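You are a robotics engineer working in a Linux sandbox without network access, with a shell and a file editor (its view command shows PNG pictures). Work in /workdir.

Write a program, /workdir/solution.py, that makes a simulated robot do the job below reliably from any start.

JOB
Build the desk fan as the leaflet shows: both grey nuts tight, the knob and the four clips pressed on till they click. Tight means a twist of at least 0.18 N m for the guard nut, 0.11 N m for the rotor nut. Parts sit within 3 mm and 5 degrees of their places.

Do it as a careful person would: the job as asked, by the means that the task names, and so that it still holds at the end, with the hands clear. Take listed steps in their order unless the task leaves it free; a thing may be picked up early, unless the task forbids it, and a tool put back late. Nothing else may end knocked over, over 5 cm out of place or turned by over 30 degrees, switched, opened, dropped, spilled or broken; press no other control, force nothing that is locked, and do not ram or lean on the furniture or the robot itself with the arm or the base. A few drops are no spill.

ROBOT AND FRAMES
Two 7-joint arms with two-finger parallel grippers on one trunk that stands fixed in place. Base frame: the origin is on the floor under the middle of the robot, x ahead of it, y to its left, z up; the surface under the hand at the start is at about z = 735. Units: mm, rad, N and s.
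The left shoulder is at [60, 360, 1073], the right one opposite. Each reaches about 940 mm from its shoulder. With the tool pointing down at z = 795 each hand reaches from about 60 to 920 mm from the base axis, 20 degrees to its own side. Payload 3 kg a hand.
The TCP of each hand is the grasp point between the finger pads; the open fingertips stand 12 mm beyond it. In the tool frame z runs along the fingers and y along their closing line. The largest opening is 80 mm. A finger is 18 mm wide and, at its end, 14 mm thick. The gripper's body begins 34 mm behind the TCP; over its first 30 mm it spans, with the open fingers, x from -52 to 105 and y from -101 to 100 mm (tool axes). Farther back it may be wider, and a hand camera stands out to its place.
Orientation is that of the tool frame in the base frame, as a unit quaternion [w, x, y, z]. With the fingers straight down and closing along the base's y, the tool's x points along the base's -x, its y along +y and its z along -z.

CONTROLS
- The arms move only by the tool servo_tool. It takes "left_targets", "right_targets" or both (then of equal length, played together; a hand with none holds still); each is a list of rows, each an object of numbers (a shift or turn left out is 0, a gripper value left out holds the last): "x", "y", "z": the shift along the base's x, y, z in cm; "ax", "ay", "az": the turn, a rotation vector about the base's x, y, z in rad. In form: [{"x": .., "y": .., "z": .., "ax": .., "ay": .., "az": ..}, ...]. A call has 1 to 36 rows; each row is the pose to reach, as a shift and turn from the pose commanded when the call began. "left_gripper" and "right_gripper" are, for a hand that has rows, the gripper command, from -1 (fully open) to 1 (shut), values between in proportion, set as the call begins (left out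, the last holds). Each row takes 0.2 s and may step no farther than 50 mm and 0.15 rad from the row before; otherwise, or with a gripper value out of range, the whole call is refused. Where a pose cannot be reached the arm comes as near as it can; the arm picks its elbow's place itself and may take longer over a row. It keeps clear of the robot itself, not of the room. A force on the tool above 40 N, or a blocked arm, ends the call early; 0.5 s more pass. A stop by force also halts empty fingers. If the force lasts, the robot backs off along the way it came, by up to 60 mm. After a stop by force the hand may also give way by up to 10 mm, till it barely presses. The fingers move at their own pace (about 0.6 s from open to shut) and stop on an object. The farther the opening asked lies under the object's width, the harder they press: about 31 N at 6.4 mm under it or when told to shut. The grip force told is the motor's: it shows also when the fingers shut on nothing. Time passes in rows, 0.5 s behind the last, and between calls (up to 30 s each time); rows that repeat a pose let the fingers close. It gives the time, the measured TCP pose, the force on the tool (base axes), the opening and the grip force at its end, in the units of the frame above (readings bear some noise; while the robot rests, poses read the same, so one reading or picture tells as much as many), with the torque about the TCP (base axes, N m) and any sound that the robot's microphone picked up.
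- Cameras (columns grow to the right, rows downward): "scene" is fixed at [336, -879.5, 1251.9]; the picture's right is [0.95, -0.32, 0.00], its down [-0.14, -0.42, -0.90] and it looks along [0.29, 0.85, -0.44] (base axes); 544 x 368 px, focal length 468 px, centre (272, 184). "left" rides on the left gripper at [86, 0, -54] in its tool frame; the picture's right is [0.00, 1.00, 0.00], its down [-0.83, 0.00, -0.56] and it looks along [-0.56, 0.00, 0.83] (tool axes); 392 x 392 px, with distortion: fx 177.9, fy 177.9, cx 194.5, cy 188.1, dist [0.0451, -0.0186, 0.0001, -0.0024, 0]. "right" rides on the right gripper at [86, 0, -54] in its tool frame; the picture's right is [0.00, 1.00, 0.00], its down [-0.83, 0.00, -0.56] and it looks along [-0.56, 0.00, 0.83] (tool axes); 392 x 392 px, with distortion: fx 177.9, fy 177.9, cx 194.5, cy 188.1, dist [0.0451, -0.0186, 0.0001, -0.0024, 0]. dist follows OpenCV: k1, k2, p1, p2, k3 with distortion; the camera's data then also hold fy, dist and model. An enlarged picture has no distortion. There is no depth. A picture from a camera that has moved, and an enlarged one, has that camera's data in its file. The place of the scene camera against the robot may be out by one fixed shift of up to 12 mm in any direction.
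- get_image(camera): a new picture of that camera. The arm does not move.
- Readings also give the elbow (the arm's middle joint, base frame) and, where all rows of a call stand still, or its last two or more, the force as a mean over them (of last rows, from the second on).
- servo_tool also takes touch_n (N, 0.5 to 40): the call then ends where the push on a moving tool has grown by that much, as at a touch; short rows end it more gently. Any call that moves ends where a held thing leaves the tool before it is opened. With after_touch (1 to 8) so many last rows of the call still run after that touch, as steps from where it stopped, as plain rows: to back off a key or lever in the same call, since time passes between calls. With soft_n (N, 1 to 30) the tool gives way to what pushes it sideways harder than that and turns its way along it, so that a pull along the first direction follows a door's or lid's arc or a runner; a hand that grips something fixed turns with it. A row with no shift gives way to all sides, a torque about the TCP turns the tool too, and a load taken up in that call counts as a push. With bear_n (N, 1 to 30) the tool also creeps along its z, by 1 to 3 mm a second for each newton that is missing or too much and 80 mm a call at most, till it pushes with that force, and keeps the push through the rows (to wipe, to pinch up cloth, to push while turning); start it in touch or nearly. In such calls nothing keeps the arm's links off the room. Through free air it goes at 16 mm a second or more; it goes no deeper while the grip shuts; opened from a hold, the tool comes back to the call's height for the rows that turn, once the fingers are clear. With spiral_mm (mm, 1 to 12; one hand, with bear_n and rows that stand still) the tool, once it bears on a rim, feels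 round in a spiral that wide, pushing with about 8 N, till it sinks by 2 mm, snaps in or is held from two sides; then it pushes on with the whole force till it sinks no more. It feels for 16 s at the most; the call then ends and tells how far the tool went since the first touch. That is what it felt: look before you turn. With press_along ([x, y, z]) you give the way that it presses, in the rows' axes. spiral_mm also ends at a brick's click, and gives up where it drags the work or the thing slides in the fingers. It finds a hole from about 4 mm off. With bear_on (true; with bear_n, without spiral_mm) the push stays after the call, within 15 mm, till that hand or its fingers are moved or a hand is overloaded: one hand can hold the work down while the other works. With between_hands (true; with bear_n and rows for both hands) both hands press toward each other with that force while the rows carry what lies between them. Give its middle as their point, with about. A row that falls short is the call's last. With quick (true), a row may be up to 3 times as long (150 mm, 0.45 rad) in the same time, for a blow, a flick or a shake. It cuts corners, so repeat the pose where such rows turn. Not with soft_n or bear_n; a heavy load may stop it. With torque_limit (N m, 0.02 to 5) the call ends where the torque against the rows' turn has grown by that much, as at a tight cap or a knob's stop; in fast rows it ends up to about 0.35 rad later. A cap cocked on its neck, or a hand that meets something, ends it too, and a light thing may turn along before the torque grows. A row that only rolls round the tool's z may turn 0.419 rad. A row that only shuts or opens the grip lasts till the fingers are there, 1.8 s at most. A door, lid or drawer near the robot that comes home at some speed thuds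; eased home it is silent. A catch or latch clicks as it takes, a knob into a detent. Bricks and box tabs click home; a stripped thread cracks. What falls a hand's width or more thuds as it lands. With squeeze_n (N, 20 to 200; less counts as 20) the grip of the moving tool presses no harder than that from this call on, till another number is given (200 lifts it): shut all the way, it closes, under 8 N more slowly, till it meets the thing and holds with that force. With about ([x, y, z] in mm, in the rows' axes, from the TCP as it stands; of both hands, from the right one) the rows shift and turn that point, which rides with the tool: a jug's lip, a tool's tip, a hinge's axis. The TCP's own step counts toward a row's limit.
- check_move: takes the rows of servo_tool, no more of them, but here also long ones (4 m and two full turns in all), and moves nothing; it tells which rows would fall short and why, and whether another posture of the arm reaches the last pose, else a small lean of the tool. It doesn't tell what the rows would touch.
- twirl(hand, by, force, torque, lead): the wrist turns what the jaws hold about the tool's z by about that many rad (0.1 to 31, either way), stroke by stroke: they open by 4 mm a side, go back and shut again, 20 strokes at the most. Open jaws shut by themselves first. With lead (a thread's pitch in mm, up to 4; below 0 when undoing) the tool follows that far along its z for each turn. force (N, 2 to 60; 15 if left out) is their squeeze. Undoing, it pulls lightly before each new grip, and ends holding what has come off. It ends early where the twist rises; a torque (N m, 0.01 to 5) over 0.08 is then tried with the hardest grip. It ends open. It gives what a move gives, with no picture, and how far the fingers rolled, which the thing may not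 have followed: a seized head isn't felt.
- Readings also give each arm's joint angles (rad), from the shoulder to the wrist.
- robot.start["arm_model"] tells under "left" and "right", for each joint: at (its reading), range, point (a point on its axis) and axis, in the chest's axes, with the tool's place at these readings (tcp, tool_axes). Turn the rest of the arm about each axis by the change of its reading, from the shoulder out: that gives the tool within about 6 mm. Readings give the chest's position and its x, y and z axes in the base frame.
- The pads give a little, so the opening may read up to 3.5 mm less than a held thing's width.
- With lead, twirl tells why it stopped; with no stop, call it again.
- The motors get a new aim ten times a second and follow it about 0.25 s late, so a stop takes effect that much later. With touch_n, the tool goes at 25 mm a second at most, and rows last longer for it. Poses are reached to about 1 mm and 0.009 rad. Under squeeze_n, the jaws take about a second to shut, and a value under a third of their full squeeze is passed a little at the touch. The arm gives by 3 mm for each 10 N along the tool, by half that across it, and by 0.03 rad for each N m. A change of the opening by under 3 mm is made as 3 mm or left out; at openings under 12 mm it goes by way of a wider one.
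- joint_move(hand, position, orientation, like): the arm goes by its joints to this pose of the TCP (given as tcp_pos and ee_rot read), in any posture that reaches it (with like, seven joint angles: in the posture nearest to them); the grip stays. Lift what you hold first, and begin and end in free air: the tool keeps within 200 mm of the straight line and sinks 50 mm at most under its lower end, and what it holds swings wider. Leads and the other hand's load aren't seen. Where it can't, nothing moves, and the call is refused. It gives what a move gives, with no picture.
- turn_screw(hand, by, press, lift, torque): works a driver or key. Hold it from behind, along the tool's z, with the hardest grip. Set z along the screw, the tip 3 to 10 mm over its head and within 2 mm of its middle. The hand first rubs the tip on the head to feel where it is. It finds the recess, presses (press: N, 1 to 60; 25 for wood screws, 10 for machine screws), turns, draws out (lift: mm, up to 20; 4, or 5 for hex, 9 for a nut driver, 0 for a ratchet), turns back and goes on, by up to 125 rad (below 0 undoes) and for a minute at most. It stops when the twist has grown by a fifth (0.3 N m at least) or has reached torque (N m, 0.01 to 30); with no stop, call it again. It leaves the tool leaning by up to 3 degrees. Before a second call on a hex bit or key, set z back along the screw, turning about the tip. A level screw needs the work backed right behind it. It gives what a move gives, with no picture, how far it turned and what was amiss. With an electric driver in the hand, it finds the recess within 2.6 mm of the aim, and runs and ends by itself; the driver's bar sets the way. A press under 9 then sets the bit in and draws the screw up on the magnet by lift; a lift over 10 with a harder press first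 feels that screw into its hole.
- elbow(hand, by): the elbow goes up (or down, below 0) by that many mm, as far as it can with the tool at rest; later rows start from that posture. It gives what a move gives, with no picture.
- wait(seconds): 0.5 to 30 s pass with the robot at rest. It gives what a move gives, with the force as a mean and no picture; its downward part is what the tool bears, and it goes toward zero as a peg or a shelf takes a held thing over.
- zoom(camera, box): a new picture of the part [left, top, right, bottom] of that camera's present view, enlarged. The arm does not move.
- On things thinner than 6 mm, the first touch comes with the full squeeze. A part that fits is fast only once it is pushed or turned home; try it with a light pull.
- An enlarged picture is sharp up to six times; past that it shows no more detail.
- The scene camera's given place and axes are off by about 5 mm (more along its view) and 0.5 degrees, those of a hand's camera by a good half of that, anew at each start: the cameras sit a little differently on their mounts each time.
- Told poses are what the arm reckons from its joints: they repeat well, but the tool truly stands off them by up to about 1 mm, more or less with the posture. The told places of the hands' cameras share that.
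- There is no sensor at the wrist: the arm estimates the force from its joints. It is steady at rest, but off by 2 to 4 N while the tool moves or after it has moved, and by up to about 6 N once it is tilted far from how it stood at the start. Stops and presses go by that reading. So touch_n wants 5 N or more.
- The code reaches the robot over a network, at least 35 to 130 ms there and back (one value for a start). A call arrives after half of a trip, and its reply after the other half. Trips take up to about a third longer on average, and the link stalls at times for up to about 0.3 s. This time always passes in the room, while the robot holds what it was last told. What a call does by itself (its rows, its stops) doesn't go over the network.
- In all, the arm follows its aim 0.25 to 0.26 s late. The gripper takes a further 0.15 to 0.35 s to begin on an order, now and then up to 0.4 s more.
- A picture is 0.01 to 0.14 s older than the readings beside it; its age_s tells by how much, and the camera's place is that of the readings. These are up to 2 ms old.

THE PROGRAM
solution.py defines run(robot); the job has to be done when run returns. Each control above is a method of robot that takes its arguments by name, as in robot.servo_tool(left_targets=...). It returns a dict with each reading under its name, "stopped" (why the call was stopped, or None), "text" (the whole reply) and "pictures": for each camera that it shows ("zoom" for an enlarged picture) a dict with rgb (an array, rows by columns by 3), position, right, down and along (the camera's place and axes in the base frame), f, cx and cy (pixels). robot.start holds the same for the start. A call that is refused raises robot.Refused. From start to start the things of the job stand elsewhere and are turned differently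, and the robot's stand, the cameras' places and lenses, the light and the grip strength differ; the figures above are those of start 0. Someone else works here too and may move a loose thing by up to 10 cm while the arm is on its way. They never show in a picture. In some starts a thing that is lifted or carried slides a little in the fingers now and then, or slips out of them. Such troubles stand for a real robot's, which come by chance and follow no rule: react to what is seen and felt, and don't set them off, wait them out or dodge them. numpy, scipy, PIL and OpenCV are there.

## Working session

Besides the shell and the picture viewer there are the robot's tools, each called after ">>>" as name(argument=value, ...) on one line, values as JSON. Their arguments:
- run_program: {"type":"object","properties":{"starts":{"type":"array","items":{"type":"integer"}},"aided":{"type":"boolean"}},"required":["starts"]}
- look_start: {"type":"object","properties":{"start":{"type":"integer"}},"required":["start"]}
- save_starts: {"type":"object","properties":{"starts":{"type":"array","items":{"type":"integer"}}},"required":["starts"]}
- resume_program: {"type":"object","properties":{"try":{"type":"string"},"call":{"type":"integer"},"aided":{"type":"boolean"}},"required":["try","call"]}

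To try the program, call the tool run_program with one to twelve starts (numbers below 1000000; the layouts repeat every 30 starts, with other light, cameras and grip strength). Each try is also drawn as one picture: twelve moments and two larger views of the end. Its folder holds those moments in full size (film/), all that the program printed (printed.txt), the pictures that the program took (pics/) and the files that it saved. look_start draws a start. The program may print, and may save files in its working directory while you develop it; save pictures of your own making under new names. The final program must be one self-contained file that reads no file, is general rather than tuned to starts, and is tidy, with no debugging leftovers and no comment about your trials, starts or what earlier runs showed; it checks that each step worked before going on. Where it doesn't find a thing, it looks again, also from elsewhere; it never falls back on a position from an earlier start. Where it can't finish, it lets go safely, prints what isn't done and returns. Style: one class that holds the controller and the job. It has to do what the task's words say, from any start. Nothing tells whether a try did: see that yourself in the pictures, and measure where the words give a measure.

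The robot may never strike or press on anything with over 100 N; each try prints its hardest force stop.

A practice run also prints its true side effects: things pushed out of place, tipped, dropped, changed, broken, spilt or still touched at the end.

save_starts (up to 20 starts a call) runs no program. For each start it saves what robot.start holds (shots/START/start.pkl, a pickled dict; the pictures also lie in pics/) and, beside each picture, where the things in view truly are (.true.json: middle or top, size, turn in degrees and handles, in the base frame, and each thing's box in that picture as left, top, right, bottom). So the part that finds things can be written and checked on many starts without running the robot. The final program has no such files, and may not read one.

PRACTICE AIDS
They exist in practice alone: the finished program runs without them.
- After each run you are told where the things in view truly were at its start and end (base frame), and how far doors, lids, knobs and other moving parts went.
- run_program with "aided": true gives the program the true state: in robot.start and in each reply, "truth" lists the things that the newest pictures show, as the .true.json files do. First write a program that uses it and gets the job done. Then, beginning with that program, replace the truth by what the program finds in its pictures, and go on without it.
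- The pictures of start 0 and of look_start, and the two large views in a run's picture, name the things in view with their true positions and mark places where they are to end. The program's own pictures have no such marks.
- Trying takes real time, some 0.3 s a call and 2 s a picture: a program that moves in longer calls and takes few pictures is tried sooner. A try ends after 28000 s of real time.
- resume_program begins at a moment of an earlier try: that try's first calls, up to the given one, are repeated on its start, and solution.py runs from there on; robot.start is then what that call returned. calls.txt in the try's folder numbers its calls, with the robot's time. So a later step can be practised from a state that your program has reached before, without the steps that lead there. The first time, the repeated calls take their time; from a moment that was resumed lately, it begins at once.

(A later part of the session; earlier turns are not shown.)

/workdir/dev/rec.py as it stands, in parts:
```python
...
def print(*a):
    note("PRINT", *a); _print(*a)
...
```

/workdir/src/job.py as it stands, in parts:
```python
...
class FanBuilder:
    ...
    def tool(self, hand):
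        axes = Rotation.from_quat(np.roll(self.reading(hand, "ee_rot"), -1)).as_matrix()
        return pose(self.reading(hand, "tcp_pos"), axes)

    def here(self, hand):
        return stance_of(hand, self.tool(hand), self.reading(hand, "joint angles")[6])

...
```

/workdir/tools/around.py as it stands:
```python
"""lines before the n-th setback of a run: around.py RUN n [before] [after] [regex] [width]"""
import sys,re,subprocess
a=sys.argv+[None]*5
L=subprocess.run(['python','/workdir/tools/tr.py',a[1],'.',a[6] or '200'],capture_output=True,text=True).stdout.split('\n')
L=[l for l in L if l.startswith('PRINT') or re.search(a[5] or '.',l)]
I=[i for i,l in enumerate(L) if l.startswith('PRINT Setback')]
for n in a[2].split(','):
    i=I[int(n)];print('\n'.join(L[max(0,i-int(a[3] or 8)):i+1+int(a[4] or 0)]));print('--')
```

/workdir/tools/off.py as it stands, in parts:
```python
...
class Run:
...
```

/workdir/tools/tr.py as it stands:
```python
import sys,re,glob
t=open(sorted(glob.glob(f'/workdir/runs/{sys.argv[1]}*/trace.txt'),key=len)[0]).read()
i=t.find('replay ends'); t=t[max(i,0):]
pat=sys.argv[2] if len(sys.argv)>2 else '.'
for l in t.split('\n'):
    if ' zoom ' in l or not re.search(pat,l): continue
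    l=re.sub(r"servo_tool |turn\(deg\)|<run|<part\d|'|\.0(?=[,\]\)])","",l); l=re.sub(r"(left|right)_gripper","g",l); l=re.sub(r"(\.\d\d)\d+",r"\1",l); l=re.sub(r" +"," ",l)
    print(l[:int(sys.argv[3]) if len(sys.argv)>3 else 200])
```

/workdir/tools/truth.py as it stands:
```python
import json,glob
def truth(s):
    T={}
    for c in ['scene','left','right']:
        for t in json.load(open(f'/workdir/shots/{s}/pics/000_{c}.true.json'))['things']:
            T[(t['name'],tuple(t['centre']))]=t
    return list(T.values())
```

View /workdir/v/a.png

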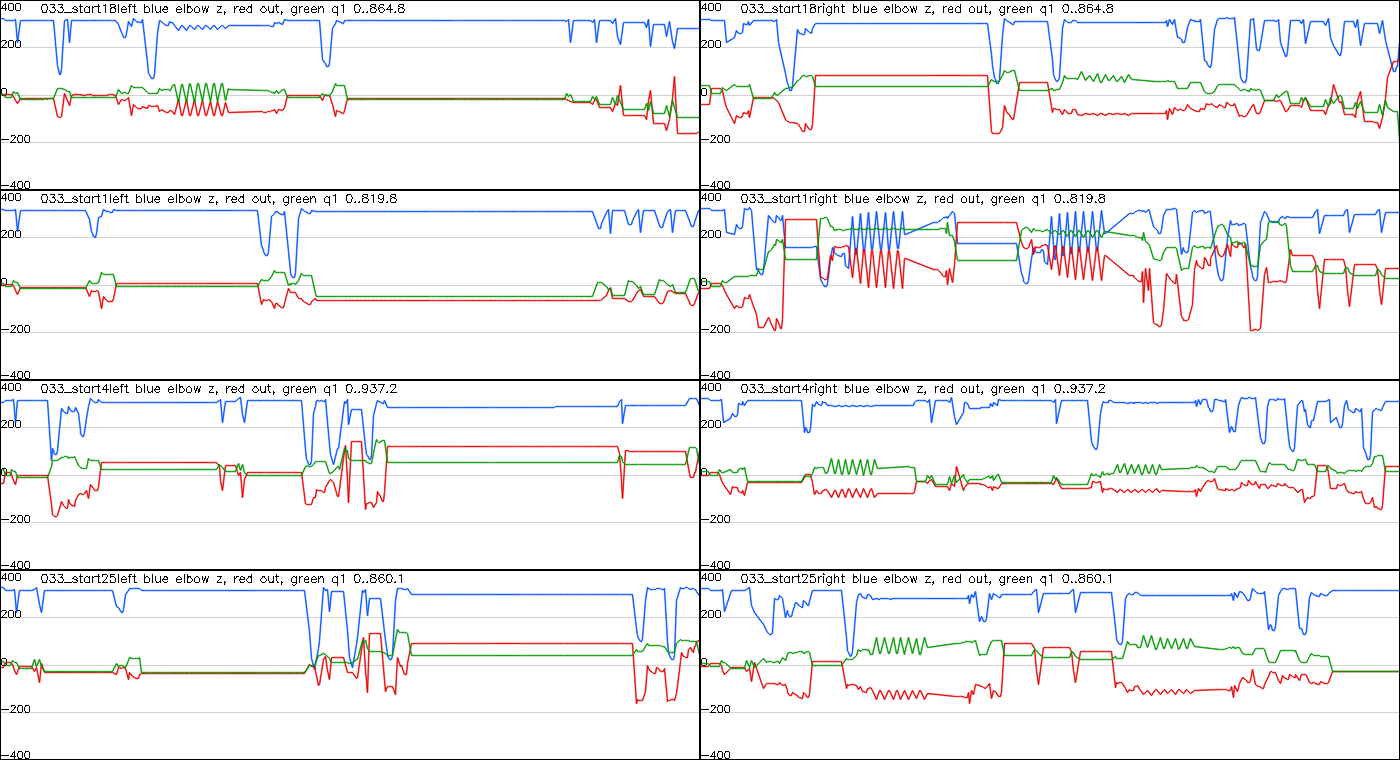

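```bash
cd /workdir && ls runs/033_start1/ | grep -v fit | head; ls runs/033_start1/film; cat > dev/c1.py <<'EOF'
exec(open('/workdir/tools/off.py').read())
r=Run('033_start1');b=r.b;h=r.hand['left']
for i in (429,431):
    b.now=r.L[i][2];st=b.here(h);print(st,r.L[i][2]['left_joint angles'],r.L[i][2]['left_elbow'],b.tool(h).axes.T)
print(r.L[431][1]['left_targets'])
EOF
python dev/c1.py; python - <<'EOF'
import cv2,glob,numpy as np
f=sorted(glob.glob('/workdir/runs/033_start1/film/*'));print([cv2.imread(x).shape for x in f][:3])
EOF
```

```text
calls.txt
film
film.png
pics
printed.txt
replies.pkl
solution.py
trace.txt
00_0s.png
01_27s.png
02_73s.png
03_100s.png
04_129s.png
05_188s.png
06_240s.png
07_362s.png
08_449s.png
09_564s.png
10_776s.png
11_820s.png
[488.5    3.5  852.    -0.17   0.25  -2.55] [0.11, 0.475, 0.531, 2.117, 0.068, 0.723, -1.998] [262.0, 296.1, 1322.1] [[ 0.79  0.53 -0.3 ]
 [ 0.56 -0.83 -0.  ]
 [-0.25 -0.16 -0.96]]
[490.5    1.8  835.8   -0.17   0.25  -2.55] [0.119, 0.518, 0.52, 2.103, 0.047, 0.696, -1.993] [273.0, 293.0, 1312.0] [[ 0.79  0.53 -0.3 ]
 [ 0.56 -0.83 -0.  ]
 [-0.25 -0.16 -0.95]]
[{'x': 0.0, 'y': 0.0, 'z': 2.8999999994737324, 'ax': 5.627555151913586e-13, 'ay': -8.449248981809668e-13, 'az': -1.4902558810312854e-16}, {'x': 0.1001725233488628, 'y': -0.18160755410656873, 'z': 2.8999999994737324, 'ax': -0.0009821321630582038, 'ay': -0.00035182187497442586, 'az': -0.0018483808943887592}, {'x': 0.1001725233488628, 'y': -0.18160755410656873, 'z': -0.10000000052626774, 'ax': -0.0009821321630582038, 'ay': -0.00035182187497442586, 'az': -0.0018483808943887592}, {'x': 0.1001725233488628, 'y': -0.18160755410656873, 'z': -3.1000000005262676, 'ax': -0.0009821321630582038, 'ay': -0.00035182187497442586, 'az': -0.0018483808943887592}, {'x': 0.1001725233488628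, 'y': -0.18160755410656873, 'z': -6.100000000526268, 'ax': -0.0009821321630582038, 'ay': -0.00035182187497442586, 'az': -0.0018483808943887592}, {'x': 0.1001725233488628, 'y': -0.18160755410656873, 'z': -6.100000000526268, 'ax': -0.0009821321630582038, 'ay': -0.00035182187497442586, 'az': -0.0018483808943887592}, {'x': 0.1001725233488628, 'y': -0.18160755410656873, 'z': -6.100000000526268, 'ax': -0.0009821321630582038, 'ay': -0.00035182187497442586, 'az': -0.0018483808943887592}]
[(400, 640, 3), (400, 640, 3), (400, 640, 3)]
```

View /workdir/runs/033_start1/film.png

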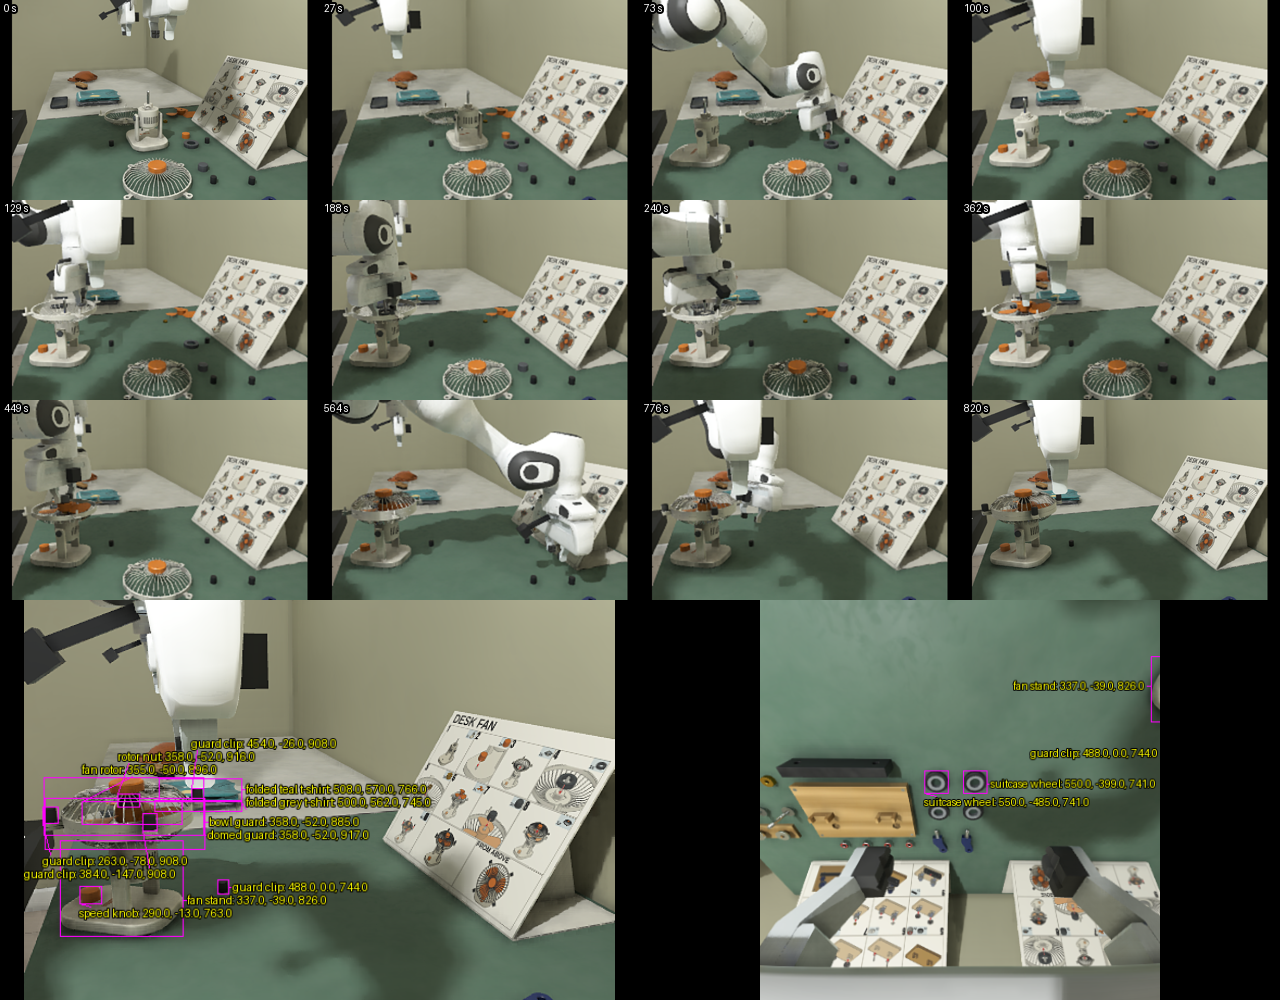

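```bash
cd /workdir && R="^c|HELD|TRUE|SURVEY"; echo S4; python tools/around.py 033_start4 0 2 3 "$R" 250; python tools/around.py 033_start4 1 3 2 "$R" 300; python tools/around.py 033_start4 2 6 0 "HELD|TRUE" 120; echo S9; python tools/around.py 033_start9 0,1 6 0 "HELD|TRUE" 120; echo S7; python tools/around.py 033_start7 0 6 4 "$R" 160
```

```text
S4
c163 t=282.3 r n=2 {touch_n: 12} regrip_nut<tighten<fit | [420.4, 0.2, 885.9] F [-0.8, 0.4, -0.9] M [-0.06, -0.15, 0.06] w 62.7 0.0 | 
c164 t=283.7 r n=5 {g: 1.0} tighten<fit<<module> | [420.6, 0.5, 888] F [0.1, 0.5, 0.2] M [0.13, -0.02, 0.03] w 7.8 32.9 | STOP stopped in row 2 (right hand): the held thing left the tool; the commanded pose is now the measured one | 
PRINT Setback at 284 s: the part slipped out of the fingers.
c165 t=285.5 r n=4 {g: 0.40} let_go<<module><_run_code | [420.6, 0.5, 888] F [0.1, 0.5, -0.8] M [0.1, -0.08, 0.02] w 23.8 0.1 | 
c166 t=286.9 r n=4 lift<let_go<<module> | [421.1, 0.3, 927.3] F [1.1, 0.4, -1.5] M [-0.1, -0.01, 0.12] w 23.8 0.0 | 
c167 t=290.2 r n=14 travel<park<travel | [419.4, -429.8, 1040.8] F [-1, 1.4, -1.1] M [-0.14, -0.17, 0.05] w 23.8 0.0 | 
--
c272 t=442.9 l n=5 {g: 1.0} travel<drag_rotor<take | [855.9, 220.8, 817.8] F [1.1, -0.3, 1.5] M [0.03, 0.2, 0.09] w 0.0 25.7 | 
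c274 t=446.5 l n=14 {touch_n: 6} drag_rotor<take<put_on | [856.8, 220.4, 772] F [0.7, 1.7, -0.7] M [-0.13, -0.03, 0.17] w 0.0 25.6 | STOP stopped in row 14 (left hand): touch | 
c275 t=451.4 l n=23 {bear_n: 6, press_along: [0, 0, -1]} drag_rotor<take<put_on | [733.3, 242.7, 752.6] F [1.9, -0.9, 4.1] M [0.09, 0.06, 0.26] w 0.0 25.7 | left hand out of reach, approached as far as the arm can: row 22 (row 22: joint 6 at its end (1 is at the shoulder); short by 3.0 mm and 0.0 ra
PRINT Setback at 451 s: a pose was out of reach.
c276 t=453.6 l n=4 {g: 0.6} let_go<<module><_run_code | [733.7, 242.8, 752.9] F [1.1, -0.2, 0.2] M [0.12, -0.01, 0.23] w 16.1 0.1 | 
c277 t=455.0 l n=4 lift<let_go<<module> | [731.8, 243.3, 789.8] F [-0.9, 0.3, -1.5] M [-0.15, -0.19, 0.07] w 16.1 0.0 | 
--
 TRUE guard clip [ 807 -297 769] yaw -23 tilt 0 rel [-0.65 0.5 8.49]
 HELD clip [ 4.15 -0.2 16.57] model [ 1.56 0. 16.96] tilt 1.0
 TRUE guard clip [433 2 977] yaw 175 tilt 9 rel [ 0.27 -0.26 8.2 ]
 TRUE guard clip [326 -32 908] yaw -146 tilt 0
 TRUE guard clip [515 26 943] yaw 174 tilt 0 rel [-0.32 -0.34 7.83]
 HELD clip [ 1.71 -0.01 16.94] model [ 1.56 0. 16.96] tilt 3.1
PRINT Setback at 809 s: the clip has slid in the fingers.
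--
S9
 TRUE guard clip [776 146 744] yaw 24 tilt 0
 HELD clip [ 1.28 0.02 17.21] model [-0.23 0. 17.2 ] tilt 0.9
 TRUE guard clip [ 360 -123 909] yaw 172 tilt 0
 HELD clip [-1.64 -0.17 17.1 ] model [-2.94 0. 16.69] tilt 1.3
 TRUE guard clip [775 147 769] yaw 24 tilt 0 rel [-0.23 -0.35 7.9 ]
 HELD clip [-2.95 0.09 16.69] model [-2.94 0. 16.69] tilt 4.6
PRINT Setback at 671 s: the clip has slid in the fingers.
--
 HELD clip [ 1.24 0.19 16.49] model [ 0.13 0. 16.5 ] tilt 0.8
 TRUE guard clip [455 -19 909] yaw -29 tilt 0
 TRUE guard clip [ 360 -123 908] yaw 172 tilt 0
 HELD clip [-2.59 -0.21 17.31] model [-3.74 0. 16.95] tilt 2.4
 TRUE guard clip [522 48 769] yaw 112 tilt 0 rel [-2.22 -0.22 8.42]
 HELD clip [-4.18 0.02 16.82] model [-3.74 0. 16.95] tilt 3.9
PRINT Setback at 762 s: the clip has slid in the fingers.
--
S7
 HELD rotor [-1.19 0.2 26.69] model [-0.54 0. 26.7 ] tilt 0.5
c217 t=370.3 l n=13 bring_near<put_on<fit | [615.4, 172.4, 935.1] F [0.9, -0.2, 0.4] M [0.03, 0.22, -0.14] w 38.1 39.1 | 
c218 t=373.5 l n=13 travel<measure_fan<measure_post | [389.5, -78.5, 981.4] F [1.1, -0.4, -0.4] M [0.07, 0.16, 0.02] w 38.1 39.0 | 
 TRUE fan rotor [392 -76 966] yaw 80 tilt 0 rel [ 3.22 1.42 15.4 ]
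c221 t=375.8 l n=7 travel<put_on<fit | [421.3, 1.9, 960.5] F [0, 0, 0] M [-0.14, 0.04, 0.07] w 37.6 37.8 | 
 TRUE fan rotor [424 5 941] yaw 82 tilt 0 rel [ 3.88 1.18 19.51]
PRINT Setback at 376 s: the rotor sits badly in the fingers.
c223 t=377.3 l n=4 lift<let_go<<module> | [421, 2, 990.7] F [-0.7, 1, 0.8] M [-0.21, -0.02, -0.08] w 37.6 37.3 | 
c224 t=380.4 l n=12 travel<set_down<let_go | [372.6, 183.6, 780.1] F [0.9, 0.3, 0.3] M [-0.15, 0.07, -0.07] w 37.6 36.8 | 
c225 t=382.3 l n=8 {touch_n: 7} set_down<let_go<<module> | [373.1, 182.7, 765.2] F [0.2, 0.8, 1.3] M [-0.17, 0.1, 0] w 37.6 37.3 | STOP stopped in row 7 (left h
c226 t=384.1 l n=4 {g: -0.42} release<set_down<let_go | [372.8, 182.4, 765.1] F [1.6, 0.5, 0.3] M [-0.07, 0.25, 0.01] w 56.6 0.0 | 
--
```

```bash
cd /workdir && R="^c|HELD|TRUE"; for s in 21 23; do echo S$s; python tools/around.py 033_start$s 0,1 3 0 "$R" 150; python tools/around.py 033_start$s 0,1 0 1 "TRUE" 150; done; python tools/around.py 033_start23 2 4 4 "fit[0-9]|TRUE|SURVEY" 150;  python tools/around.py 033_start21 2 4 0 "$R" 150
```

```text
S21
c90 t=107.6 l n=7 {touch_n: 12} grip<take<put_on | [436.7, 148.6, 773.8] F [-0.7, -1.2, 2.5] M [-0.01, -0.11, 0.1] w 24.0 0.0 | 
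c91 t=109.8 l n=6 {g: 1.0} grip<take<put_on | [436.6, 148.5, 772.9] F [-0.4, -1.1, 2.8] M [-0.2, -0.08, 0.08] w 2.0 26.9 | 
c92 t=110.8 l n=3 lift<grip<take | [436.7, 148.7, 798.9] F [-1.1, -0.9, 0] M [0.03, 0.09, 0.21] w 0.0 20.7 | STOP stopped in row 3 (left hand): the he
PRINT Setback at 111 s: the bowl slipped out of the fingers.
--
c375 t=614.8 r n=7 {touch_n: 12} grip<take<put_on | [496.3, -338.8, 784.6] F [-1.8, -0.5, 2.5] M [0.08, -0.06, 0.06] w 67.1 0.1 | 
c376 t=616.9 r n=6 {g: 1.0} grip<take<put_on | [496.3, -338.9, 784.6] F [-0.7, -0.6, 4.6] M [0.33, 0.41, -0.04] w 44.9 27.2 | 
c377 t=618.0 r n=3 lift<grip<take | [496.2, -338.9, 810] F [-1.3, 0.1, -0.8] M [0.09, 0.1, -0.27] w 34.8 0.1 | STOP stopped in row 3 (right hand): the
PRINT Setback at 618 s: the dome slipped out of the fingers.
--
PRINT Setback at 111 s: the bowl slipped out of the fingers.
 TRUE bowl guard [392 84 760] yaw -23 tilt 0
--
PRINT Setback at 618 s: the dome slipped out of the fingers.
 TRUE domed guard [ 495 -340 758] yaw 103 tilt 0
--
S23
c91 t=119.5 l n=7 {touch_n: 12} grip<take<put_on | [570.9, 199.5, 773] F [0.4, 1.9, 1.6] M [-0.16, 0, 0.24] w 24.1 0.1 | 
c92 t=121.7 l n=6 {g: 1.0} grip<take<put_on | [570.9, 199.5, 773.1] F [0.2, 2.1, 1.5] M [-0.18, 0.02, 0.22] w 1.8 34.8 | 
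c93 t=122.8 l n=3 lift<grip<take | [570.5, 199.2, 798.2] F [1.2, 3.1, 0.8] M [-0.42, 0.02, 0.07] w 0.0 27.3 | STOP stopped in row 3 (left hand): the h
PRINT Setback at 123 s: the bowl slipped out of the fingers.
--
 TRUE domed guard [ 518 -223 784] yaw 95 tilt 0 rel [ 0.5 0.03 26. ]
 HELD dome [ 0.58 0.19 49.78] model [ 0.66 0. 49.9 ] tilt 0.5
c356 t=589.8 r n=7 bring_near<put_on<fit | [509.4, -207.6, 893.2] F [0.1, 0.2, 1.3] M [-0.07, 0.09, -0.01] w 0.0 26.8 | STOP stopped in row 6 (right h
PRINT Setback at 590 s: the dome slipped out of the fingers.
--
PRINT Setback at 123 s: the bowl slipped out of the fingers.
 TRUE bowl guard [492 196 760] yaw 14 tilt 0
--
PRINT Setback at 590 s: the dome slipped out of the fingers.
 TRUE domed guard [ 505 -208 758] yaw 98 tilt 0
--
SURVEY [(stand, 354, 46), (dome, 505, -207), (clip, 685, -242), (clip, 765, -87), (clip, 740, -17), (clip, 480, -40)]
 fit079 measure<find dome at [ 504.49 -207.58 735.33] moved [-0.51 -0.08 0.33] [-0. 0. -0.24] support 0.91
 TRUE domed guard [ 448 -147 758] yaw 96 tilt 0
 fit080 measure<find dome at [ 504.26 -206.26 735.11] moved [-0.23 1.32 0.11] [-0. -0. 0.87] support 0.08
PRINT Setback at 623 s: the dome isnt where it was.
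SURVEY [(stand, 354, 46), (dome, 450, -147), (clip, 685, -242), (clip, 765, -87), (clip, 480, -40), (clip, 740, -15)]
 fit081 measure<find dome at [ 448.16 -146.89 734.91] moved [ 0.16 0.61 -0.09] [-0. -0. 0.86] support 0.88
 fit082 measure<find dome at [ 448.26 -146.77 735.23] moved [0.1 0.13 0.23] [0. 0. 0.01] support 0.75
 fit083 measure<find dome at [ 448.22 -146.82 735.13] moved [0.05 0.08 0.13] [0. 0. 0.03] support 0.81
--
 HELD clip [ 2.73 0.13 16.18] model [ 0.95 0. 16.44] tilt 0.7
c532 t=804.0 r n=3 lift<grip<take | [534.3, -198.6, 776.9] F [-0.9, -0.8, -0.5] M [0.07, -0.03, -0.2] w 15.4 26.9 | 
 TRUE guard clip [ 534 -198 769] yaw 96 tilt 0 rel [ 0.69 -0.44 7.89]
 HELD clip [ 2.72 0.33 16.18] model [ 0.95 0. 16.44] tilt 0.8
PRINT Setback at 804 s: no room to put the clip in its place.
--
```

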